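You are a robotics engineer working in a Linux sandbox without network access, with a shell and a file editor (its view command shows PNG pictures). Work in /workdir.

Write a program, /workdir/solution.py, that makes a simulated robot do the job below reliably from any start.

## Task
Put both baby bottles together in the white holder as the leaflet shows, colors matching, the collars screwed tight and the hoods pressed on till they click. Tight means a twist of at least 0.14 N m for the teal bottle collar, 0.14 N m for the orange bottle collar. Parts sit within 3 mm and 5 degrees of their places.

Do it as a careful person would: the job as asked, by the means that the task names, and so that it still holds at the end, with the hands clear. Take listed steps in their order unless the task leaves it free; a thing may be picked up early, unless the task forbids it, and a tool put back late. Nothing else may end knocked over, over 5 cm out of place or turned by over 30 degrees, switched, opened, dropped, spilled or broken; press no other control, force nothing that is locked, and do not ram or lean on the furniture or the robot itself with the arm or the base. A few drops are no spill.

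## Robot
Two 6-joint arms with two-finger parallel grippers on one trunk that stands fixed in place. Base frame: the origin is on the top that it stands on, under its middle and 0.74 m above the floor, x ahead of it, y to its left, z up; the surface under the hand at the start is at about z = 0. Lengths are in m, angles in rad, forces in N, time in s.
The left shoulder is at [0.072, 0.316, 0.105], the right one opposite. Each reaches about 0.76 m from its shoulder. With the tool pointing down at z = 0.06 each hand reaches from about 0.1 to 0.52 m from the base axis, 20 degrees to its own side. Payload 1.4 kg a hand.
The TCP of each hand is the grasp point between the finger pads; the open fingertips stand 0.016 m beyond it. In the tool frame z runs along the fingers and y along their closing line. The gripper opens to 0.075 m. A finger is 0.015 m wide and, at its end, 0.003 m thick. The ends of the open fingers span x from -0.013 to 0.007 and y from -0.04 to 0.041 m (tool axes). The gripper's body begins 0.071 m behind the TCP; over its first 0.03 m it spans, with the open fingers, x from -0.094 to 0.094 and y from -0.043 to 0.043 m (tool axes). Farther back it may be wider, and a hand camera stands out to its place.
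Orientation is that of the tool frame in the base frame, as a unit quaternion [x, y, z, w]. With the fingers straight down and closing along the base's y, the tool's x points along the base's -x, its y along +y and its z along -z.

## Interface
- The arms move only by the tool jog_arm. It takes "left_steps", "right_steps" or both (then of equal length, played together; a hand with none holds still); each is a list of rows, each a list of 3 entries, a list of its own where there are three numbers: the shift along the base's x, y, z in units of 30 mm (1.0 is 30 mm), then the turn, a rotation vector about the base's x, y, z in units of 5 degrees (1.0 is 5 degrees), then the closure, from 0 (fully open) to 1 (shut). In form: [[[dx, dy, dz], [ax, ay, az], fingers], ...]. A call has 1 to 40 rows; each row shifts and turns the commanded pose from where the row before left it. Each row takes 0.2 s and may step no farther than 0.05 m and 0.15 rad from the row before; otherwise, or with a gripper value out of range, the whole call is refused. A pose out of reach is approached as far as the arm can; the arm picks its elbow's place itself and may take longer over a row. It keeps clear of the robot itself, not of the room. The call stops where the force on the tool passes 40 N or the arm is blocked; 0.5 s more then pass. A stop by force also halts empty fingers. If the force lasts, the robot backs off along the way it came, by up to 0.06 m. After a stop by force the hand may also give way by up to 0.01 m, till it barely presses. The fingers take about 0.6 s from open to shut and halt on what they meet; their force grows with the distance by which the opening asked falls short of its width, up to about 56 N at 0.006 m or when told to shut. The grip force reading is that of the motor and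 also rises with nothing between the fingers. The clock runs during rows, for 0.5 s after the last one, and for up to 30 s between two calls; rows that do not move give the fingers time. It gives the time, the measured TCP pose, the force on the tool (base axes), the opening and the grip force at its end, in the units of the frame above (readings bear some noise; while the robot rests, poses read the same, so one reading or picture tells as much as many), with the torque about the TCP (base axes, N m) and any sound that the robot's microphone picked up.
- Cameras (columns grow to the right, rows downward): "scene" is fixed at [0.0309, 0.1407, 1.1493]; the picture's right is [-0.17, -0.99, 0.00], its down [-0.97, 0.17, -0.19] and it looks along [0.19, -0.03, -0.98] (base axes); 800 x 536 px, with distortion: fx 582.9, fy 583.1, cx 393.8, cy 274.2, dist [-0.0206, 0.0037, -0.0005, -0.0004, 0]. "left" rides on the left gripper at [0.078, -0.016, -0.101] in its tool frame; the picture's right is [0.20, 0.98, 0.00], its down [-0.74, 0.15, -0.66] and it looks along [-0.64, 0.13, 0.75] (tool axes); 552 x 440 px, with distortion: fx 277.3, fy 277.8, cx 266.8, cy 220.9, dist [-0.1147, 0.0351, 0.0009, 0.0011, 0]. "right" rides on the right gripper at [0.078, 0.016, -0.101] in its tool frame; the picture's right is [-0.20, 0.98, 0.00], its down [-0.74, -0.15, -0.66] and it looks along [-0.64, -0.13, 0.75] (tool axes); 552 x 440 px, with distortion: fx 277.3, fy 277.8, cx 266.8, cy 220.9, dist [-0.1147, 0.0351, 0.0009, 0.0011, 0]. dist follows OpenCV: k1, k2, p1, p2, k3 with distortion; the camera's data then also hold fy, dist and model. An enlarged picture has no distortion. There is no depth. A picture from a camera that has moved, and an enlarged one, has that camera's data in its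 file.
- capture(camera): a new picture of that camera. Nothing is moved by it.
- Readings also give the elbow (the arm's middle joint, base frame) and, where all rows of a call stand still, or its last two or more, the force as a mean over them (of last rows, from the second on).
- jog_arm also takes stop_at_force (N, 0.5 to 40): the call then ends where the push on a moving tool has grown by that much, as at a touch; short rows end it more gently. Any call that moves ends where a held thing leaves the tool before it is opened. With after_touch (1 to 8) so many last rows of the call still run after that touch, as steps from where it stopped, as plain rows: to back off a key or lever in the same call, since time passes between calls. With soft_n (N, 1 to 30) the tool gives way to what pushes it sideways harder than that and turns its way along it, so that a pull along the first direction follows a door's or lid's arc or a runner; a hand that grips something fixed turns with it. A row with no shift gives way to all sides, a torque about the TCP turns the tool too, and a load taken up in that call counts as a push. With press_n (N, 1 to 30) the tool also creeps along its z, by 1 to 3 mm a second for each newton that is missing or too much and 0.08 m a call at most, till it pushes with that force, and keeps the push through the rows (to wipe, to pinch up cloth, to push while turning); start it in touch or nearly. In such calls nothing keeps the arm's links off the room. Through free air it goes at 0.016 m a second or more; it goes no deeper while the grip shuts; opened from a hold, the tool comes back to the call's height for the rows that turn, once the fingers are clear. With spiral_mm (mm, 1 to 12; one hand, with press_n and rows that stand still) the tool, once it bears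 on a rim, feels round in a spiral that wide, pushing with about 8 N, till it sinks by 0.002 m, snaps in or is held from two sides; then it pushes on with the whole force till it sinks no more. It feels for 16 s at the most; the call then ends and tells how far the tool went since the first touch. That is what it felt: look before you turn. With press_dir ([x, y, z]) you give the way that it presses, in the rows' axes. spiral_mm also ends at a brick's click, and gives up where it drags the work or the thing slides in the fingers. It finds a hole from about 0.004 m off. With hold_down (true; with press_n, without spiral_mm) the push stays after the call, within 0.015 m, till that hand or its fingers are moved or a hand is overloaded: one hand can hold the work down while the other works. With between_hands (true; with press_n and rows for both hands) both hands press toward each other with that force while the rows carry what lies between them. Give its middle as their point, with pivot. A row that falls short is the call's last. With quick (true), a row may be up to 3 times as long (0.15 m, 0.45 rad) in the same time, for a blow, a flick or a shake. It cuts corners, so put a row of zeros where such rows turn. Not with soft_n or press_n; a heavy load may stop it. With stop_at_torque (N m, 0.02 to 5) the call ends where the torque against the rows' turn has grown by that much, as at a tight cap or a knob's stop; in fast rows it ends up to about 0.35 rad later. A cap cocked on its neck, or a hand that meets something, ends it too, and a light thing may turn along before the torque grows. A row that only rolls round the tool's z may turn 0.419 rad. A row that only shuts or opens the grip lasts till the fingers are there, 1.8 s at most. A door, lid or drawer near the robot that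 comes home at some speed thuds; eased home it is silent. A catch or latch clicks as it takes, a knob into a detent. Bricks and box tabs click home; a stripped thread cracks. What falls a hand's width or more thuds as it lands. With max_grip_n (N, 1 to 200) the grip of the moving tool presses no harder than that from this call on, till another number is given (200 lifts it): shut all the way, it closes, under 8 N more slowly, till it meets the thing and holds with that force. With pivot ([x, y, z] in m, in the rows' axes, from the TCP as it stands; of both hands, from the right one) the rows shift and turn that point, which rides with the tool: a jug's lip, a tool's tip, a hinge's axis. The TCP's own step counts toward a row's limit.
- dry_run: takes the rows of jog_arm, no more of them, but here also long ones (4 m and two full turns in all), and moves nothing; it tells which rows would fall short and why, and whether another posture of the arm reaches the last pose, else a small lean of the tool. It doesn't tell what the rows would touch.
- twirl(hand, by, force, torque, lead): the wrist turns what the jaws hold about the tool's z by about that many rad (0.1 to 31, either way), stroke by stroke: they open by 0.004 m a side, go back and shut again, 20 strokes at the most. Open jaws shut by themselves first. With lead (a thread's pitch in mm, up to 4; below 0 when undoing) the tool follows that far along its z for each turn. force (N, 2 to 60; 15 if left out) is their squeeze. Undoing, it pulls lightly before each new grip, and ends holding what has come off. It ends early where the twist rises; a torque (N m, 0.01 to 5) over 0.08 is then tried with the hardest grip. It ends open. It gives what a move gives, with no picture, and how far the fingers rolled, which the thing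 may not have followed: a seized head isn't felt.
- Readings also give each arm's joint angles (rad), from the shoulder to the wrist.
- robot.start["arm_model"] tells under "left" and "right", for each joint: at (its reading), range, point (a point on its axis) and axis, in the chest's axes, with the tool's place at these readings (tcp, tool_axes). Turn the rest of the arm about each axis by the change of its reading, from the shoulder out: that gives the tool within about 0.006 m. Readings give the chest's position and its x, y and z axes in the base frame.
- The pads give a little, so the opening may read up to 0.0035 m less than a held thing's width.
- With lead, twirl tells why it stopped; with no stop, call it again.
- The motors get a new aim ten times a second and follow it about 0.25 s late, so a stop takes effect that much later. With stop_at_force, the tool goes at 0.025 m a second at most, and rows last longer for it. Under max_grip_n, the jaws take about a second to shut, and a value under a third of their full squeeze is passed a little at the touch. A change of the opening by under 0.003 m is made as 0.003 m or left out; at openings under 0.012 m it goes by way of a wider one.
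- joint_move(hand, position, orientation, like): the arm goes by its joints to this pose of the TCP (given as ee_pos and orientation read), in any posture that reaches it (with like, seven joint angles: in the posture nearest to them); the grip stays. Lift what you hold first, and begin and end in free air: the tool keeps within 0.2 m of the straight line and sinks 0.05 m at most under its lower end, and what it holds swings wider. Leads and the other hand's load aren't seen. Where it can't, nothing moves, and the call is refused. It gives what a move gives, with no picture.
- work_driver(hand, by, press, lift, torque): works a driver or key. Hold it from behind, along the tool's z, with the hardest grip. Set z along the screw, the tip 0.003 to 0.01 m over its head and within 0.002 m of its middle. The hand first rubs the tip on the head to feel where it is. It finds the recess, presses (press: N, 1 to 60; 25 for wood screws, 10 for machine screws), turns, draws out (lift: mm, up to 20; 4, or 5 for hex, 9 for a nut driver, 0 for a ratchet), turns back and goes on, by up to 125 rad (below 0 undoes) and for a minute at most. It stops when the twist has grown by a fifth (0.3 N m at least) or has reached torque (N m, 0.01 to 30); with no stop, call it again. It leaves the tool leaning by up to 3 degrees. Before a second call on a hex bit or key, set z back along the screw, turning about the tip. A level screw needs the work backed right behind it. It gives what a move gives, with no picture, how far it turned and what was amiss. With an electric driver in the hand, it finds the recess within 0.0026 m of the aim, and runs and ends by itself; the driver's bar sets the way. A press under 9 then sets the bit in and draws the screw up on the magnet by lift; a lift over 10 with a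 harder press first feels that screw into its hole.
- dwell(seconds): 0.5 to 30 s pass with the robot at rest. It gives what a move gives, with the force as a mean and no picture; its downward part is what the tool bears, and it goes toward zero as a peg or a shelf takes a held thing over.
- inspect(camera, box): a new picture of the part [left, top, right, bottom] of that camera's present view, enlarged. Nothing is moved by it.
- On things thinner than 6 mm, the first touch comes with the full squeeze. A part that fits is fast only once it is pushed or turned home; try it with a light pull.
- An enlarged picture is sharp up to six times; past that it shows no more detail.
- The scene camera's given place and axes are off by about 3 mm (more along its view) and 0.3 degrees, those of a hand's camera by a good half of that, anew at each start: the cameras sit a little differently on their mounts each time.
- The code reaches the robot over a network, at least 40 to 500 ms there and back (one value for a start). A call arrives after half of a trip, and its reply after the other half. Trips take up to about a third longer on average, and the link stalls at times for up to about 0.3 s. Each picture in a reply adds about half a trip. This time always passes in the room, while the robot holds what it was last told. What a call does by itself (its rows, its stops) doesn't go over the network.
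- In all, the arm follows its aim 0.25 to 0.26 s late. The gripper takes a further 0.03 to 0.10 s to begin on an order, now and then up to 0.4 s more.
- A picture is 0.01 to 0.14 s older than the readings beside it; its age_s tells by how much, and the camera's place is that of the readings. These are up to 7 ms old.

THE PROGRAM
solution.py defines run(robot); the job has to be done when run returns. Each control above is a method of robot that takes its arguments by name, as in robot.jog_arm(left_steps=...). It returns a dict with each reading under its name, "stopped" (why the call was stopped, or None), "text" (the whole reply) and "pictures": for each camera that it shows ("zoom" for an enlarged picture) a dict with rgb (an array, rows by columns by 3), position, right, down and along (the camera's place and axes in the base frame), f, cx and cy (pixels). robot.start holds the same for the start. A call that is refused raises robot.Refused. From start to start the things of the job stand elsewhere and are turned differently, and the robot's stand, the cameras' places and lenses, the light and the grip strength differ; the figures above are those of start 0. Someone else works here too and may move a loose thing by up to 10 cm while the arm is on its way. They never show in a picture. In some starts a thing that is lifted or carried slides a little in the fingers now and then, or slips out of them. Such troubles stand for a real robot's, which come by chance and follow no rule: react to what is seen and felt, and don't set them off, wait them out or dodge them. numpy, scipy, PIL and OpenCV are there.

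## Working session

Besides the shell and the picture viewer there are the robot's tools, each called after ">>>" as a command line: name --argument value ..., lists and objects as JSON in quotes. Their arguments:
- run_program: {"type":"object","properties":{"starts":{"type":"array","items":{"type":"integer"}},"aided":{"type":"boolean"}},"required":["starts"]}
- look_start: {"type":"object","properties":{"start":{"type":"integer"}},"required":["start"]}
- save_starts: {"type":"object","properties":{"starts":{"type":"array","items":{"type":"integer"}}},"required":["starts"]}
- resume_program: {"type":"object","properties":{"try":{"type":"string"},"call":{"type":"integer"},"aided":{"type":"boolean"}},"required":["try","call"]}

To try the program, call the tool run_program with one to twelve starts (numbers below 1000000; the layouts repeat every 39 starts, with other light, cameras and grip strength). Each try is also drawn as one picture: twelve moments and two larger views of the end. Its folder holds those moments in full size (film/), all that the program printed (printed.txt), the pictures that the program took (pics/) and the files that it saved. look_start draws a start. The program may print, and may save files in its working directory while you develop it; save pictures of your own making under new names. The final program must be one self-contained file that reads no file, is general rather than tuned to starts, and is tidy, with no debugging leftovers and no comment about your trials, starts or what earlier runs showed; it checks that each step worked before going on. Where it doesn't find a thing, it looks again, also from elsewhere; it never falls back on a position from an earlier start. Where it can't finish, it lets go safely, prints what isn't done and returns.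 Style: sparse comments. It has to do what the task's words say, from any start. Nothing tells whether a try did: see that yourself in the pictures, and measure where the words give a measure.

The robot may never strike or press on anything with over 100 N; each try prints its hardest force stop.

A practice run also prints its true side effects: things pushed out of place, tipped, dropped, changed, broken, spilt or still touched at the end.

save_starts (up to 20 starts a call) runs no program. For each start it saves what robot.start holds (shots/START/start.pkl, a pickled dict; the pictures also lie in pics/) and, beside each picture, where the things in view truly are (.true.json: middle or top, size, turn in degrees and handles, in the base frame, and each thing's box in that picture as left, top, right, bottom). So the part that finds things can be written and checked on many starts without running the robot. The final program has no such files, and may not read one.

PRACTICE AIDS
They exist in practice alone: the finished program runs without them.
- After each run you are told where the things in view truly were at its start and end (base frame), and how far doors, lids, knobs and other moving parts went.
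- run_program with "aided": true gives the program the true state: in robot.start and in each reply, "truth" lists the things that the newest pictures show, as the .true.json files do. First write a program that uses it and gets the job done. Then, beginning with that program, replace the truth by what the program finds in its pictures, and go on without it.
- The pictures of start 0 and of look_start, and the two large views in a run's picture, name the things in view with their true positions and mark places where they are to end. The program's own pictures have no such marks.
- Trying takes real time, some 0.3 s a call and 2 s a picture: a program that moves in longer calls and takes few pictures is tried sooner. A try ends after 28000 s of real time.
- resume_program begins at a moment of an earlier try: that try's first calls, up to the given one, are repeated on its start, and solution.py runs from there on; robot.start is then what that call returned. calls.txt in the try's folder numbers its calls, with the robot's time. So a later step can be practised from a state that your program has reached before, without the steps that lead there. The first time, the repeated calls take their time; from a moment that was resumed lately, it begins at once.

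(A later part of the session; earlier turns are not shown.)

```bash
cd /workdir && cat src/scout.py src/plan.py
```

```text
HOME = np.array([-0.7, -0.5, 1.5, 1.2, 1.57, 0])


def overlap(a, b):
    a, b = a.astype(np.float32), b.astype(np.float32)
    return cv2.intersectConvexConvex(a, b)[0] > 0.4 * min(cv2.contourArea(a), cv2.contourArea(b))


class Sighting:
    """A pose that a chart suggests for a part; odd attitudes, long moves and places found empty count against it."""

    def __init__(self, chart, part, share, length, seen, T, usual):
        clear, middle = part.kind == 'bottle', carry(T, part.level * UP)
        refuted = sum(np.linalg.norm(middle - p) < 0.015 and T[:3, 2] @ z > 0.9 for p, z in part.refuted)
        odd = (not usual) + (part.last is not None and np.linalg.norm((middle - part.last)[:2]) > 0.16)
        self.name, self.T, self.hull = part.name, T, chart.hull(carry(T, part.outline()))
        self.worth = length * (share - (0.33 if clear else 0.5)) * 0.5 ** odd * 0.25 ** refuted
        self.sure = share > (0.53 if clear else 0.74) + 0.08 * odd + 0.3 * max(0.85 - seen, 0) and not refuted


class Scout(Rig):
    """Finds the holder, the parts and what stands in the way."""
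    # Tint, width of its patch, reach and step of the search in mm, and headings tried.
    FURNITURE = {'leaflet': (LEAFLET, WHITE, 250, 140, 7, range(-30, 31, 5)), 'holder': (Holder(), WHITE, 110, 50, 4, range(0, 360, 8)),
                 'stand': (STAND, GREEN, 100, 90, 4, range(0, 180, 4))}

    def __init__(self, robot):
        super().__init__(robot)
        self.places, self.shares, self.pegs, self.clutter, self.guesses, self.missed = {}, {}, [], [], [], []
        self.risen, self.calibrated, self.astray, self.table = False, False, False, None

    def park(self, arm, swing=HOME[0]):
        self.travel(arm, np.r_[swing, HOME[1:]])

    def rise(self):
        """Lift both hands from the shoulder, clear of whatever stands on the table."""
        self.risen = True
        for arm in self.arms.values():
            q = self.joints(arm)
            high = q - [0, 0.45, 0, 0, 0, 0]
            if stopped := self.follow(arm, np.vstack([between(q, high, 0.01), between(high, HOME, 0.01)])):
                raise Trouble(f'stopped on the way ({stopped})')

    def chart(self, camera, boxes, chart=None):
        for box in boxes:
            view = self.picture(camera, box)
            chart = chart or Chart(view.T[:3, 3])
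            chart.add(view, self.body(camera, pad=0.015))
        return chart

    def read_furniture(self, chart):
        for name, (shape, tint, size, reach, step, turns) in self.FURNITURE.items():
            if self.shares.get(name, 0) < 0.78:
                for share, _, _, T in chart.match(shape, tint, np.eye(4), size, reach, step, np.radians(turns), self.rng, 3)[:1]:
                    if share > self.shares.get(name, 0.55):
                        self.shares[name], self.places[name] = share, placed(*T[:2, 3], np.arctan2(T[1, 0], T[0, 0]))
                        if name == 'holder':
                            self.move_holder(self.places[name])
                        if name == 'stand':
                            self.pegs = [carry(T, [[0.045 * end, 0, 0], [0.1 * end, 0, 0]]) for end in (-1, 1)]
            if name == 'leaflet' and name in self.places:
                chart.cover(chart.hull(carry(self.places[name], np.vstack([LEAFLET.corners, [[0.193, y, 0] for y in (-0.21, 0.21)]]))), 3)
        around = np.mgrid[-8:9:4, -8:9:4, 25:46:20].reshape(3, -1).T / 1000
        self.pegs = [pair for pair in self.pegs if not any(chart.plain(p + around) for p in pair)]
        if self.holder_found:
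            chart.cover(chart.hull(np.vstack([self.holder_corners(), self.holder_corners() * [1, 1, 0]])), 2)

    def move_holder(self, T):
        change = T @ inv(self.cal.holder())
        self.cal.loosen(6, T)
        self.holder_found = True
        for stack in self.stacks:
            if stack.members:
                stack.rest(change @ stack.T)

    def vacant(self, part, T):
        """Whether the part could be at T without reaching into the robot, the holder or another part."""
        blocks = FIXTURES + [b for p in self.parts if p.T is not None and p.hand is None for b in p.blocks()]
        return all(b.distance(carry(T, part.balls()[:, :3])).min() > -0.002 for b in blocks + [self.holder_block()])

    def sightings(self, chart):
        """The sightings of the missing parts that explain most without one covering another, and the rest."""
        wanted, seen = [part.name for part in self.missing()], []
        for part in {part.name: part for part in self.missing()}.values():
            size, reach = {'vent': (25, 54), 'bottle': (56, 45)}.get(part.kind, (2000 * part.shape.radius, 18))
            for k, rest in enumerate(part.attitudes()):
                for found in chart.match(part.shape, part.tint, rest, size, reach, 3, np.radians(range(0, 360, 15)), self.rng):
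                    seen += [Sighting(chart, part, *found, k == 0)] * self.vacant(part, found[-1])
        seen, best = [s for s in seen if s.worth > 0], []
        for _ in range(60):
            chosen = []
            for s in sorted(seen, key=lambda s: -s.worth * self.rng.uniform(0.3, 1)):
                if sum(c.name == s.name for c in chosen) < wanted.count(s.name) and not any(overlap(s.hull, c.hull) for c in chosen):
                    chosen.append(s)
            best = max(best, chosen, key=lambda some: sum(s.worth for s in some))
        return best, [s for s in seen if not any(overlap(s.hull, c.hull) for c in best)]

    def adopt(self, sighting):
        for part in [part for part in self.missing() if part.name == sighting.name][:1]:
            if self.vacant(part, sighting.T):
                part.rest(sighting.T)
                part.cov = loose(part.T, 4, 1, 4, 0.5)
                return part

    def verify(self, arm, guess):
        """Adopt a doubtful sighting if an enlarged picture bears it out."""
        if part := self.adopt(guess):
            if not self.see(self.close_up(arm.side, [part], 0.025), part, loose(part.T, 7, 4, 8, 7), 0.66):
                part.T = None

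    def read(self, chart, overhead=False):
        """Take from a chart what is still missing."""
        chart.colour()
        self.read_furniture(chart)
        large = chart.clutter(90)
        solids = [carry(self.where(p), p.outline()) for p in self.parts if p.T is not None] + [b.corners() for b in FIXTURES[2:]]
        for outline in large + tuple(map(chart.hull, solids)):
            chart.cover(outline, 3)
        if self.calibrated:
            chosen, rest = self.sightings(chart)
            for sighting in chosen:
                chart.cover(sighting.hull, 10)
                self.adopt(sighting) if sighting.sure else rest.append(sighting)
            self.guesses += rest
        if overhead:
            self.clutter = []
            if 'stand' in self.places:
                chart.cover(chart.hull(carry(self.places['stand'], np.vstack([STAND.corners, STAND.corners + 0.04 * UP]))), 8)
            for outline in large + chart.clutter(14):
                (x, y), size, angle = cv2.minAreaRect(1000 * chart.at_height(outline[:, 0], 0)[:, :2].astype(np.float32))
                half = np.r_[np.array(size) / 2000, min(min(size) / 700, 0.2)]
                self.clutter.append(Block(placed(x / 1000, y / 1000, np.radians(angle)), half))
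        chart.shed()
        self.furnish()

    def furnish(self):
        """List the obstacles, less those guessed at where a part or the robot turned out to be."""
        solid = [carry(p.T, p.balls()[:, :3]) for p in self.parts if p.T is not None and p.hand is None]
        solid = np.vstack(solid + [b.T[:3, 3] + [0, y, 0] for b in FIXTURES for y in (-0.08, 0, 0.08)])
        guessed = self.clutter + [post(*p[:2], 0.012, 0.047) for pair in self.pegs for p in pair]
        self.others = [b for b in guessed if b.distance(solid).min() > 0]
        if 'stand' in self.places:
            self.others.append(self.stand_block())
        if 'leaflet' in self.places:
            self.others += [Block(self.places['leaflet'] @ pose(rot([0, 0.492, 0]), [0.0705, 0, 0.1325]), [0.004, 0.213, 0.152]),
                            Block(self.places['leaflet'] @ standing([0.14, 0, 0.06]), [0.055, 0.21, 0.06])]

    def stand_block(self):
        return Block(lifted(self.places['stand'], -0.01), [0.135, 0.034, 0.016])

    def afloat(self, part):
        """How far the part is seen above what it rests on, which is the arm's error of height at that spot."""
        P = carry(part.T, part.outline())
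        grounds = [self.holder_block()] + ([self.stand_block()] if 'stand' in self.places else [])
        return np.clip(min(P[:, 2].min(), *(b.distance(P).min() for b in grounds)), -0.012, 0.006)

    def overview(self):
        """Chart the table from the scene camera, swinging the arms aside for as long as something is missing."""
        lens, chart = self.lens['scene'], None
        tiles = [[int(v) for v in np.array([x, y, x + 0.53, y + 0.53]) * ([lens.w, lens.h] * 2)] for x in (0, 0.47) for y in (0, 0.47)]
        for swing in (HOME[0], -2.0, 0.5):
            for arm in self.arms.values():
                self.park(arm, swing)
            chart = self.chart('scene', tiles, chart)
            if swing != HOME[0] or not self.calibrated:
                self.read(chart, True)
                if not (self.calibrated and self.missing()) and min(self.shares.get(name, 0) for name in self.FURNITURE) > 0.7:
                    break
        for arm in self.arms.values():
            self.park(arm)
        self.table = chart

    def peer(self, spot):
        """Chart the table round a spot with a hand's camera, from as steeply above as it gets."""
        points = spot + np.mgrid[-1:2, -1:2, 0:1].reshape(3, -1).T * 0.06
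        arm = self.arm_for(spot)
        Q, eyes = self.viewpoints(arm, points, 0.3, 0.55)
        if len(Q):
            self.park(self.partner(arm))
            self.travel(arm, Q[np.argmax(unit(eyes - spot)[:, 2] + self.rng.uniform(0, 0.15, len(Q)))])
            known = len(self.guesses)
            self.read(self.chart(arm.side, [self.frame(arm.side, points, 0.13)]))
            for guess in sorted(self.guesses[known:], key=lambda s: -s.worth)[:2]:
                self.verify(arm, guess)

    def comb(self, done):
        """Peer at doubtful sightings first, then where missing parts last were, then where the scene camera saw least."""
        spots = np.mgrid[0.08:0.6:0.22, -0.77:0.8:0.22, 0:1].reshape(3, -1).T
        around = self.table.project(spots[:, None] + np.mgrid[-5:6, -5:6, 0:1].reshape(3, -1).T * 0.022)
        unseen = 1 - sample(self.table.known.astype(np.float32), around).mean(1)
        spots = [spots[i] for i in np.argsort(np.abs(spots[:, 1]) - unseen) if self.table.on_table(spots[i])]
        visited = []
        while not done():
            wanted = [part.name for part in self.missing()]
            hints = [s.T[:3, 3] for s in sorted(self.guesses, key=lambda s: -s.worth) if s.name in wanted][:4]
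            hints += [part.last for part in self.missing() if part.last is not None]
            fresh = [p * [1, 1, 0] for p in hints + spots if all(np.linalg.norm((p - q)[:2]) > 0.04 for q in visited)]
            if not fresh:
                return
            visited.append(fresh[0])
            self.peer(fresh[0])

    def check_holder(self):
        """Look for the holder anew unless it is seen in its place or, with bottles in it, was not missed there."""
        for arm in self.arms.values():
            self.park(arm)
        self.cal.loosen(2)
        doubtful, self.astray = self.astray or not any(stack.members for stack in self.stacks), False
        if self.holder_found and (self.look_at_holder('scene', 0.03) or not doubtful):
            return
        self.shares.pop('holder', None)
        self.overview()
        self.comb(lambda: 'holder' in self.shares)
        if 'holder' not in self.shares or not self.look_at_holder('scene', 0.03) and self.shares['holder'] < 0.7:
            self.shares.pop('holder', None)
            raise Trouble('the holder is not to be seen')

    def survey(self):
        """Find the holder, calibrate the arms on it, and find all parts whose place is not known."""
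        self.guesses = []
        if not self.risen:
            self.rise()
        self.check_holder()
        if not self.calibrated:
            for arm in self.arms.values():
                learnt = self.calibrate(arm)
                self.park(arm)
                if not learnt:
                    raise Trouble(f'the {arm.side} camera does not find the holder')
            self.look_at_holder('scene', 0.03)
            self.calibrated, self.shares = True, {'holder': 1.0}
        self.check_table()
        if self.missing():
            self.overview()
            self.comb(lambda: not self.missing())
            for sighting in sorted(self.guesses, key=lambda s: -s.worth):
                self.adopt(sighting)
            self.furnish()

    def check_table(self):
        """Forget the loose parts that the scene camera shows to be gone, each once at most; true if there are none."""
        parts = [part for part in self.loose_parts() if part not in self.missed]
        view = self.close_up('scene', parts, 0.03) if parts else None
        fits = [self.fit(view, p.shape, inv(view.T) @ p.T, loose(p.T, 4, 2, 3, 0.5), p) for p in parts]
        gone = [p for p, fit in zip(parts, fits) if fit.quality < 0.3 and fit.seen > 0.8]
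        for part in gone:
            part.lose(part.T)
        self.missed += gone
        return not gone


HEADINGS = np.radians(np.arange(0, 360, 10))
SPINS = placed(0, 0, HEADINGS)


class Seat:
    """Where a part is to go, how high above that it is lined up, and what it goes onto."""

    def __init__(self, T, rise, under=()):
        self.T, self.rise, self.under = T, rise, list(under)


class Plan:
    """A hold on a part, an arm, the tool's lean from the part's axis and, if the part has to be set down on the way, where."""

    def __init__(self, score, hold=None, arm=None, lean=0.0, relay=None):
        self.score, self.hold, self.arm, self.lean, self.relay = score, hold, arm, lean, relay


class Planner(Scout):
    """Chooses grips. Scores below zero mean no way, those of one and more a comfortable way."""

    def ease(self, arm, T, rise, blocks, opening, daring=0.0):
        """Scores of tool poses T (..., 4, 4) that are reached from straight above."""
        Q, free = arm.solve(np.stack([lifted(T.reshape(-1, 4, 4), z) for z in np.linspace(0, rise, 4)], 1))
        free = np.where(np.abs(np.diff(Q, axis=1)).max((1, 2)) < 1.0, free.min(1), -1)
        score = np.full(len(free), -1.0)
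        if (ok := (free > 0.04) & (T[..., 2, 2].ravel() < 0.1)).any():
            clear = clearance(arm, Q[ok].reshape(-1, 6), blocks, None, opening, None, 3).reshape(-1, 4).min(1)
            clear = np.maximum(clear, 0.3 * (clear + daring))
            score[ok] = np.where(clear > 0.001, np.minimum(clear / 0.012, 1) * np.minimum(free[ok] / 0.25, 1) ** 0.5
                                 + 0.1 * np.minimum(free[ok], 0.6) + 2 * np.minimum(clear, 0.03), -1)
        return score.reshape(T.shape[:-2])

    def ways_to_take(self, arm, part, lean, T=None):
        """Scores and tool poses for gripping the part where it is or, more coarsely, at poses T of one attitude."""
        coarse = T is not None
        T = T if coarse else part.T
        first = T.reshape(-1, 4, 4)[0]
        rolls = np.array([0]) if coarse else np.arange(-5, 6) * 0.15
        upright = abs(first[2, 2]) > 0.8
        tools = T[..., None, :, :] @ part.grasp(HEADINGS[::4 if coarse else 1] if upright else np.pi * (lean < 0) + rolls, lean)
        if part.hold.aside and not part.hold.skew and not -0.2 < lean < 0.6:
            return -np.ones(tools.shape[:-2]), tools
        true = tools if coarse else lifted(tools, -self.afloat(part))
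        score = self.ease(arm, true, part.headroom(first), self.blocks([part]), part.span, part.daring)
        for bad in part.failed:
            score[np.abs((tools - bad) * [1, 1, 1, 12]).max((-1, -2)) < 0.3] *= 0.1
        return score * (1 if upright else 1 - 0.6 * np.abs(rolls)), tools

    def ways_to_put(self, arm, part, seat, grip):
        """Scores and part poses for seating the part with the tool at grip in its frame."""
        poses = seat.T @ SPINS
        rise = max(seat.rise, part.headroom(seat.T))
        return self.ease(arm, poses @ grip, rise, self.blocks([part, *seat.under]), part.span), poses

    def sight(self, part, lean):
        """How well the hand's camera sees a part held at that lean meet its place."""
        if part.kind == 'bottle':
            return np.interp(lean, [0.4, 0.55 if part.level > 0.1 else 0.9, 1.0], [1, 0.9, 0.3])
        return 1 - 0.1 * abs(lean - 0.6)

    def grips(self, part, hold, score, leans):
        part.use(hold)
        found = [Plan(score(arm, lean), hold, arm, lean) for arm in self.arms.values() for lean in np.radians(leans)]
        return sorted((g for g in found if g.score > 0), key=lambda g: -g.score)

    def plan(self, part, seat):
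        """The best plan; where there is none, the hand may come closer to things than it should."""
        for part.daring in (0.0, 0.007, 0.012):
            if (plan := self.best_plan(part, seat)).arm:
                break
        return plan

    def best_plan(self, part, seat):
        take = lambda arm, lean: self.ways_to_take(arm, part, lean)[0].max()
        put = lambda arm, lean: self.ways_to_put(arm, part, seat, part.grasp(0.0, lean))[0].max() * self.sight(part, lean)
        leans = np.arange(-60, 91, 10) if part.T[2, 2] > 0.8 else np.arange(-140, 141, 10)
        takes, puts = self.grips(part, part.holds[0], take, leans), self.grips(part, part.holds[0], put, np.arange(0, 91, 10))
        plans = [Plan(0)] + [Plan(min(a.score, b.score) + 0.1 * (a.score + b.score), a.hold, a.arm, a.lean)
                             for a in takes for b in puts if (a.arm, a.lean) == (b.arm, b.lean)]
        for hold in part.holds:
            if max(p.score for p in plans) < hold.merit - 0.05 and puts:
                plans += self.relays(part, self.grips(part, hold, take, leans), puts)
        part.use(part.holds[0])
        return max(plans, key=lambda p: p.score)

    def free_spots(self, part, R):
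        """Poses on the table, well clear of all else, for the part turned about the vertical from R."""
        spots = self.rng.uniform([0.12, -0.5, 0], [0.45, 0.5, 2 * np.pi], (600, 3))
        T = placed(*spots.T) @ part.on_table(R)
        P = part.balls()[:, :3] @ np.swapaxes(T[:, :3, :3], 1, 2) + T[:, None, :3, 3]
        clear = np.min([b.distance(P).min(1) for b in self.blocks([part]) + FIXTURES], 0)
        return T[(clear > 0.03) & self.table.bare(P).all(1)][:120]

    def relays(self, part, takes, puts):
        """Plans that set the part down where a better grip can be had."""
        plans = []

        def there(g):
            part.use(g.hold)
            return np.minimum(g.score, self.ways_to_take(g.arm, part, g.lean, T)[0].max(1))

        for R in [R for R in part.rests() if R[2, 2] > 0.8 or part.T[2, 2] < 0.8]:
            T, upright = self.free_spots(part, R), R[2, 2] > 0.8
            if len(T) == 0 or not takes:
                continue
            second = np.max([there(g) for g in puts if (0.3 < g.lean < 0.75 if upright else g.lean > 0.8)] or [-np.ones(len(T))], 0)
            far = np.linalg.norm(T[:, :3, 3] - self.cal.holder()[:3, 3], axis=1)
            for g in takes[:10]:
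                score = np.minimum(there(g), second) * g.hold.merit * (0.9 - 0.1 * far)
                plans.append(Plan(score.max(), g.hold, g.arm, g.lean, T[np.argmax(score)]))
        return plans

    def circling(self, arm, part, T, lean, skip):
        """Joint readings of grips all round the part at T, and which of them are free."""
        Q, free = arm.solve(T @ part.grasp(np.radians(np.arange(0, 360, 5)), lean))
        free = free > 0.06
        if free.any():
            free[free] = clearance(arm, Q[free], self.blocks(skip), None, 0.075) > 0.005
        return Q, free

    def sweep(self, stack, collar, T):
        """Arm, lean and falling headings of the best stroke round the collar."""
        options = []
        for arm in self.arms.values():
            for lean in np.radians([0, 5, 10, 15, 20, 30, 40]):
                Q, free = self.circling(arm, collar, T, lean, stack.members)
                linked = np.tile(free & np.roll(free, -1) & (np.abs(np.roll(Q, -1, 0) - Q).max(1) < 0.25), 2)
                length, first = max((np.argmin(linked[i:i + len(Q)]), i) for i in range(len(Q)))
                spare = max(length - 32, 0) // 2
                headings = np.radians(5 * (first + np.arange(length - spare, spare - 1, -1)))
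                options.append((min(length, 26) * (1 - abs(lean - 0.2)), arm, lean, headings))
        score, *best = max(options, key=lambda o: o[0])
        if score < 2:
            raise Trouble(f'no room to turn the {collar.name}')
        return best

    def stiffest(self, stack, hood):
        """Arm, lean and heading of the grip that loads the soft wrist least when it pushes the hood down."""
        options = []
        for arm in self.arms.values():
            for lean in np.radians(np.arange(0, 45, 5)):
                Q, free = self.circling(arm, hood, hood.T, lean, stack.members)
                strain = np.linalg.norm(arm.levers(Q)[:, 3:], axis=1) + 0.1 * np.maximum(0.2 - arm.freedom(Q), 0)
                strain += self.rng.uniform(0, 0.02 * len(hood.failed) + 1e-9, len(Q))
                options += [(strain[i], arm, lean, np.radians(5 * i)) for i in np.flatnonzero(free)]
        if not options:
            raise Trouble(f'no room to press the {hood.name}')
        return min(options, key=lambda o: o[0])[1:]
```

```bash
cd /workdir && cat src/job.py
```

```text
class Hands(Planner):
    """Takes parts, keeps track of them in the fingers and sets them down."""

    def spot(self, arm, part):
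        """Find a loose part where it was thought to be."""
        wide = loose(part.T, 7, 5, 8, 7)
        if self.see(self.close_up(arm.side, [part], 0.025), part, wide):
            return
        part.refute()
        raise Trouble(f'the {part.name} is not where it was')

    def take(self, arm, part, lean):
        self.park(self.partner(arm))
        self.fingers(arm, part.span)
        for attempt in range(3):
            score, tools = self.ways_to_take(arm, part, lean)
            if score.max() < 0:
                raise Trouble(f'no way to grip the {part.name}')
            near = np.array([gap(T, self.tool(arm))[1] for T in tools]) * min(attempt, 1)
            tool, rise = tools[np.argmax(np.where(score > 0, score - near, -9))], part.headroom(part.T)
            far, turned = gap(lifted(tool, rise), self.tool(arm))
            if attempt and far < 0.015 and turned < 0.2:
                break
            self.travel(arm, arm.solve(lifted(tool, rise))[0], floor=carry(part.T, part.outline())[:, 2].max())
            self.spot(arm, part)
        if not self.check_table():
            raise Trouble('a part has been moved')
        self.line(arm, lifted(tool, rise))
        self.line(arm, lifted(tool, 0.016))
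        part.failed.append(tool)
        if not self.lower(arm, tool):
            raise Trouble(f'the fingers do not get round the {part.name}')
        self.settle(arm, tool, 0.001)
        self.fingers(arm, part.hold.stop, part.hold.squeeze)
        if not -0.006 - 1.3 * part.hold.give < arm.opening - part.width < 0.005:
            part.cov = loose(part.T, 6, 2, 10, 3)
            raise Trouble(f'missed the {part.name}')
        part.failed.pop()
        self.attach(arm, part)
        self.line(arm, lifted(self.tool(arm), rise))
        self.watch(arm, part)

    def attach(self, arm, part):
        """The fingers centre the part and square its axis to the closing line."""
        part.hand, part.T, part.cov = arm, inv(self.tool(arm)) @ part.T, part.spread(4, 4, 4, 12, 8)
        if not part.hold.aside:
            middle, z = carry(part.T, part.level * UP) * [1, 0, 1], unit(part.T[:3, 2] * [1, 0, 1])
            part.T = pose(np.stack([np.cross([0, 1, 0], z), [0, 1, 0], z], 1), middle - part.level * z)
            part.cov = part.spread(1.2, 0.5, 1.2, 0.7, 1.5)

    def watch(self, arm, part, view=None):
        """Make sure of the held part, which may have slid in the fingers."""
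        if arm.opening < 0.005:
            self.dropped(part)
        view = view or self.close_up(arm.side, [part], 0.02)
        part.cov = part.cov + part.spread(0.4, 0.1, 0.4, 0.2, 0.7)
        if not any(self.see(view, part, part.spread(mm, 0.7, mm, 1.5, 2 * mm), least) for mm, least in ((4, 0.6), (10, 0.35))):
            raise Trouble(f'the {part.name} does not show in the fingers')

    def bring(self, arm, part, seat):
        """Carry the held part to hang above the seat; gives its axes there."""
        self.park(self.partner(arm))
        score, poses = self.ways_to_put(arm, part, seat, inv(part.T))
        if score.max() < 0:
            raise Trouble(f'no way to set the {part.name} down')
        T = poses[np.argmax(score)]
        self.travel(arm, arm.solve(lifted(T, seat.rise) @ inv(part.T))[0], speed=0.7)
        return T[:3, :3]

    def let_go(self, arm, part):
        if arm.opening < 0.005:
            self.dropped(part)
        part.rest(self.where(part))
        part.cov = loose(part.T, 3, 1.5, 4, 2)
        self.fingers(arm, part.span)
        self.line(arm, lifted(self.tool(arm), part.headroom(part.T)))

    def set_down(self, arm, part, T):
        """Leave the held part on the table at T."""
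        axes = self.bring(arm, part, Seat(T, 0.03))
        self.watch(arm, part)
        self.line(arm, pose(axes, T[:3, 3] + 0.018 * UP) @ inv(part.T))
        self.lower(arm, pose(axes, T[:3, 3] + 0.001 * UP) @ inv(part.T))
        self.let_go(arm, part)

    def set_aside(self, arm, part):
        """Leave the held part at a free spot nearby, standing if that can be done."""
        options, here = [], self.where(part)[:3, 3]
        for k, R in enumerate(part.rests() + [self.where(part)[:3, :3]]):
            for T in self.free_spots(part, R)[:40]:
                score = self.ways_to_put(arm, part, Seat(T, 0.03), inv(part.T))[0].max()
                if score > 0:
                    options.append((score - 2 * k - np.linalg.norm(T[:3, 3] - here), T))
        if not options:
            raise Trouble(f'no room for the {part.name}')
        T = max(options, key=lambda o: o[0])[1]
        axes = self.bring(arm, part, Seat(T, 0.03))
        self.lower(arm, pose(axes, T[:3, 3] + 0.001 * UP) @ inv(part.T))
        self.let_go(arm, part)


class Job(Hands):
    # Heights above its place at which a part is first lined up, looked at again and let go.
    APPROACH = {'bottle': (0.045, 0.034, 0.001), 'vent': (None, 0.035, 0.011), 'teat': (0.025, 0.014, 0.001),
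                'collar': (0.06, 0.022, 0.0), 'hood': (0.055, 0.02, 0.0)}
    TIGHT, PATIENCE = 0.2, 20

    def seat(self, part, stack):
        if not stack.members:
            stack.T = self.cal.holder() @ standing([stack.x, 0, stack.FLOOR])
        return Seat(stack.above(stack.height(part)), self.APPROACH[part.kind][0] or part.shape.height + 0.005, stack.members)

    def see_stack(self, view, stack):
        stack.steady()
        return self.see(view, stack, loose(stack.T, 4, 1, 0, 1), 0.33)

    def line_up(self, arm, part, stack):
        """Look at the held part and at its place."""
        view = self.close_up(arm.side, [part] + [stack] * bool(stack.members), 0.02)
        self.watch(arm, part, view)
        there = self.see_stack(view, stack) if stack.members else None
        for camera in (arm.side, 'scene'):
            if there is None:
                self.cal.loosen(1)
                there = self.look_at_holder(camera)
        if there is False:
            self.astray = True
            raise Trouble(f'the place of the {part.name} is not where it was')

    def agrees(self, part, T, within, degrees):
        miss = carry(self.where(part), part.level * UP) - carry(T, part.level * UP)
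        return np.hypot(*miss[:2]) < within and abs(miss[2]) < 0.7 * within and self.where(part)[2, 2] > np.cos(np.radians(degrees))

    def place(self, arm, part, stack):
        _, near, drop = self.APPROACH[part.kind]
        axes = self.bring(arm, part, self.seat(part, stack))
        tool = lambda z, x=0, y=0: pose(axes, self.seat(part, stack).T[:3, 3] + axes @ [x, y, z]) @ inv(part.T)
        self.line_up(arm, part, stack)
        self.line(arm, tool(self.seat(part, stack).rise - 0.004))
        for aside in 0.0025 * np.array([[0, 0], [1, 0], [-1, 0], [0, 1], [0, -1]]):
            self.line(arm, tool(near))
            self.line_up(arm, part, stack)
            self.settle(arm, tool(near - 0.003, *aside), 0.001)
            if self.lower(arm, tool(drop, *aside)):
                if part.kind == 'collar':
                    self.see(self.close_up(arm.side, [part], 0.02), part, part.spread(4, 0.7, 4, 1.5, 12), 0.6)
                if self.agrees(part, lifted(self.seat(part, stack).T, drop), 0.005, 6):
                    return self.let_go(arm, part)
            part.cov = part.cov + part.spread(1.5, 0.3, 1.5, 0.7, 4)
        self.line(arm, tool(self.seat(part, stack).rise))
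        raise Trouble(f'the {part.name} does not go down')

    def sits(self, arm, part, stack):
        """Whether the part is seen to be in its place, from where the hand is or from elsewhere."""
        for attempt in range(3):
            part.T, part.cov = self.seat(part, stack).T, part.spread(1.2, 1.2, 0.7, 1, 1)
            if attempt:
                Q, _ = self.viewpoints(arm, carry(part.T, part.outline()[-28:]), 0.16, 0.3, part)
                if len(Q):
                    self.travel(arm, self.rng.choice(Q))
            view = self.close_up(arm.side, [part, stack] if stack.members else [part], 0.02)
            if stack.members and self.see_stack(view, stack):
                part.T = self.seat(part, stack).T
            if self.see(view, part, part.spread(4, 4, 5, 9, 9)):
                if self.agrees(part, self.seat(part, stack).T, 0.0045, 4.5):
                    return True
                if attempt:
                    return False
        part.lose(part.T)
        return False

    def mount(self, step):
        """Put one part of this step in its place, the one that is easiest to get there."""
        options, self.heard = [], ''
        pairs = [(p, s) for s in self.stacks if len(s.members) == step for p in self.parts if p.name == s.parts[step].name and not p.seated]
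        for part, stack in pairs:
            if part.T is None and self.sits(self.arm_for(self.cal.holder()[:3, 3]), part, stack):
                return stack.add(part)
        for part, stack in pairs:
            if part.T is not None and not any(plan.score > 0.9 for plan, _, _ in options):
                options.append((self.plan(part, self.seat(part, stack)), part, stack))
        if not options:
            for part in self.loose_parts():
                part.lose(part.T)
            raise Trouble(f'a {self.stacks[0].parts[step].kind} is not to be found')
        plan, part, stack = max(options, key=lambda o: o[0].score)
        if not (arm := plan.arm):
            part.refute()
            raise Trouble(f'no way to get the {part.name} to its place')
        part.use(plan.hold)
        self.take(arm, part, plan.lean)
        if plan.relay is not None:
            return self.set_down(arm, part, plan.relay)
        self.place(arm, part, stack)
        if not self.sits(arm, part, stack):
            raise Trouble(f'the {part.name} does not sit right')
        stack.add(part)

    def straddle(self, arm, stack, grip):
        """Bring the open fingers round the stack's top; grip gives their pose from the stack as last seen."""
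        self.park(self.partner(arm))
        self.fingers(arm, 0.075)
        hovers = lifted(grip(), 0.04) @ pose(rot(np.arange(0, 0.7, 0.1)[:, None] * [0, -1, 0]), np.zeros(3))
        Q, free = arm.solve(hovers)
        self.travel(arm, Q[np.argmax(np.minimum(free, 0.08))])
        if not self.see_stack(self.close_up(arm.side, [stack], 0.02), stack):
            self.astray = True
            raise Trouble(f'the {stack.colour} bottle does not show')
        self.line(arm, lifted(grip(), 0.003))
        self.settle(arm, grip(), 0.001)
        return hovers[np.argmax(np.minimum(free, 0.08))]

    def clamp(self, arm, part, force):
        self.fingers(arm, 0, force)
        if abs(arm.opening - part.width) > 0.006:
            raise Trouble(f'missed the {part.name}')

    def stroke(self, arm, part, poses, push):
        """Grip the part and turn it through the poses while pushing it down; gives the twist felt at the end."""
        self.settle(arm, poses[0], 0.0015)
        self.clamp(arm, part, min(2 * push + 8, 52))
        Q = arm.solve(poses)[0]
        pressed = arm.leaning(Q, push)
        stopped = self.follow(arm, np.array([Q[0], pressed[0]]), 0.2) or self.follow(arm, pressed, 0.75)
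        twist = self.now[arm.side + '_torque'][2]
        if not stopped:
            self.follow(arm, np.array([pressed[-1], Q[-1]]), 0.2)
        self.fingers(arm, 0.075)
        if stopped:
            raise Trouble(f'stopped while turning the {part.name} ({stopped})')
        return twist

    def sunk(self, arm, stack, part):
        """How far the part is seen to lie below the height at which it was set on the stack."""
        view = self.close_up(arm.side, [stack], 0.02)
        stack.members[part] = z = stack.height(part) - stack.TRAVEL / 2
        stack.steady()
        part.cov = part.spread(2, 2, 3, 1, 1)
        if self.see(view, part, part.spread(4, 4, 5, 3, 3)):
            return stack.FLOOR + z + stack.TRAVEL / 2 - part.T[2, 3]

    def screw(self, stack):
        """Turn the collar stroke by stroke. Pressed onto the holder the bottle holds still, and it slips before the thread can strip."""
        collar = list(stack.members)[-1]
        frame = lambda turned: stack.above(stack.height(collar) - 0.006 - min(turned * stack.PITCH / (2 * np.pi), stack.TRAVEL))
        arm, lean, headings = self.sweep(stack, collar, frame(7))
        poses = lambda: np.array([frame(stack.turned + headings[0] - h) @ collar.grasp(h, lean) for h in headings])
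        middle, twists, push = len(headings) // 2, [], 14
        hover = self.straddle(arm, stack, lambda: poses()[middle])
        self.glide(arm, poses()[middle::-1], 0.9)
        while True:
            twists.append(self.stroke(arm, collar, poses(), push))
            stack.turned += headings[0] - headings[-1]
            if stack.turned < 10 or stack.running is None:
                stack.running = min(np.median(twists), 0.15)
            tight = stack.turned > 11 and twists[-1] - stack.running > self.TIGHT
            if tight or stack.turned > 36:
                break
            push = min(push + 4 * (stack.turned > 11.5), 30)
            self.glide(arm, poses()[::-1], 1.0)
        self.glide(arm, poses()[:middle - 1:-1], 0.9)
        self.line(arm, hover)
        sunk = self.sunk(arm, stack, collar)
        stack.members[collar] = stack.height(collar) - stack.TRAVEL
        stack.steady()
        if max(twists) - stack.running < 0.15 or sunk is not None and sunk < 0.002:
            stack.turned = 0.0
            raise Trouble(f'the {collar.name} does not screw down tight')
        stack.fast.add(collar)

    def press(self, stack):
        """Grip the hood and push it down harder and harder till it clicks."""
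        hood = list(stack.members)[-1]
        arm, lean, heading = self.stiffest(stack, hood)
        hover = self.straddle(arm, stack, lambda: stack.above(stack.height(hood)) @ hood.grasp(heading, lean))
        self.clamp(arm, hood, 48)
        aim = q = self.joints(arm)
        for force in range(10, 60, 5):
            if 'snap' in self.heard or self.now[arm.side + '_force'][2] > 35:
                break
            last, aim = aim, arm.leaning(q, force)
            if self.follow(arm, np.array([last, aim]), 0.2):
                aim = self.joints(arm)
                break
        self.follow(arm, np.array([aim, self.joints(arm)]), 0.2)
        self.fingers(arm, 0.075)
        self.line(arm, hover)
        if 'snap' not in self.heard:
            hood.failed.append(hover)
            raise Trouble(f'the {hood.name} does not click')
        stack.members[hood] -= 0.0015
        stack.fast.add(hood)

    def advance(self):
        """Do the next thing that the leaflet shows; false when there is none."""
        for stack in self.stacks:
            for part in list(stack.members)[-1:]:
                if part.kind in ('collar', 'hood') and part not in stack.fast:
                    (self.screw if part.kind == 'collar' else self.press)(stack)
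                    return True
        step = min(len(stack.members) for stack in self.stacks)
        if step < 5:
            self.mount(step)
        return step < 5

    def free_hands(self):
        for arm in self.arms.values():
            part = self.held(arm)
            if part and arm.opening > 0.005:
                self.set_aside(arm, part)
            elif part:
                part.lose(self.where(part))
            self.fingers(arm, 0.075)

    def undone(self):
        out = []
        for stack in self.stacks:
            out += [f'the {part.name} is not on the {stack.colour} side' for part in stack.parts[len(stack.members):]]
            out += [f'the {part.name} is not fast' for part in stack.members if part.kind in ('collar', 'hood') and part not in stack.fast]
        return out

    def retire(self):
        for _ in range(3):
            try:
                self.free_hands()
                for arm in self.arms.values():
                    self.park(arm)
                return
            except Exception as trouble:
                print('Trouble:', trouble)

    def work(self):
        for _ in range(self.PATIENCE):
            try:
                if self.astray:
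                    self.check_holder()
                self.free_hands()
                self.survey()
                while self.advance():
                    pass
                break
            except Exception as trouble:
                print('Trouble:', trouble)
        self.retire()
        print('Not done: ' + '; '.join(self.undone()) if self.undone() else 'Both bottles are together.')


def run(robot):
    Job(robot).work()
```

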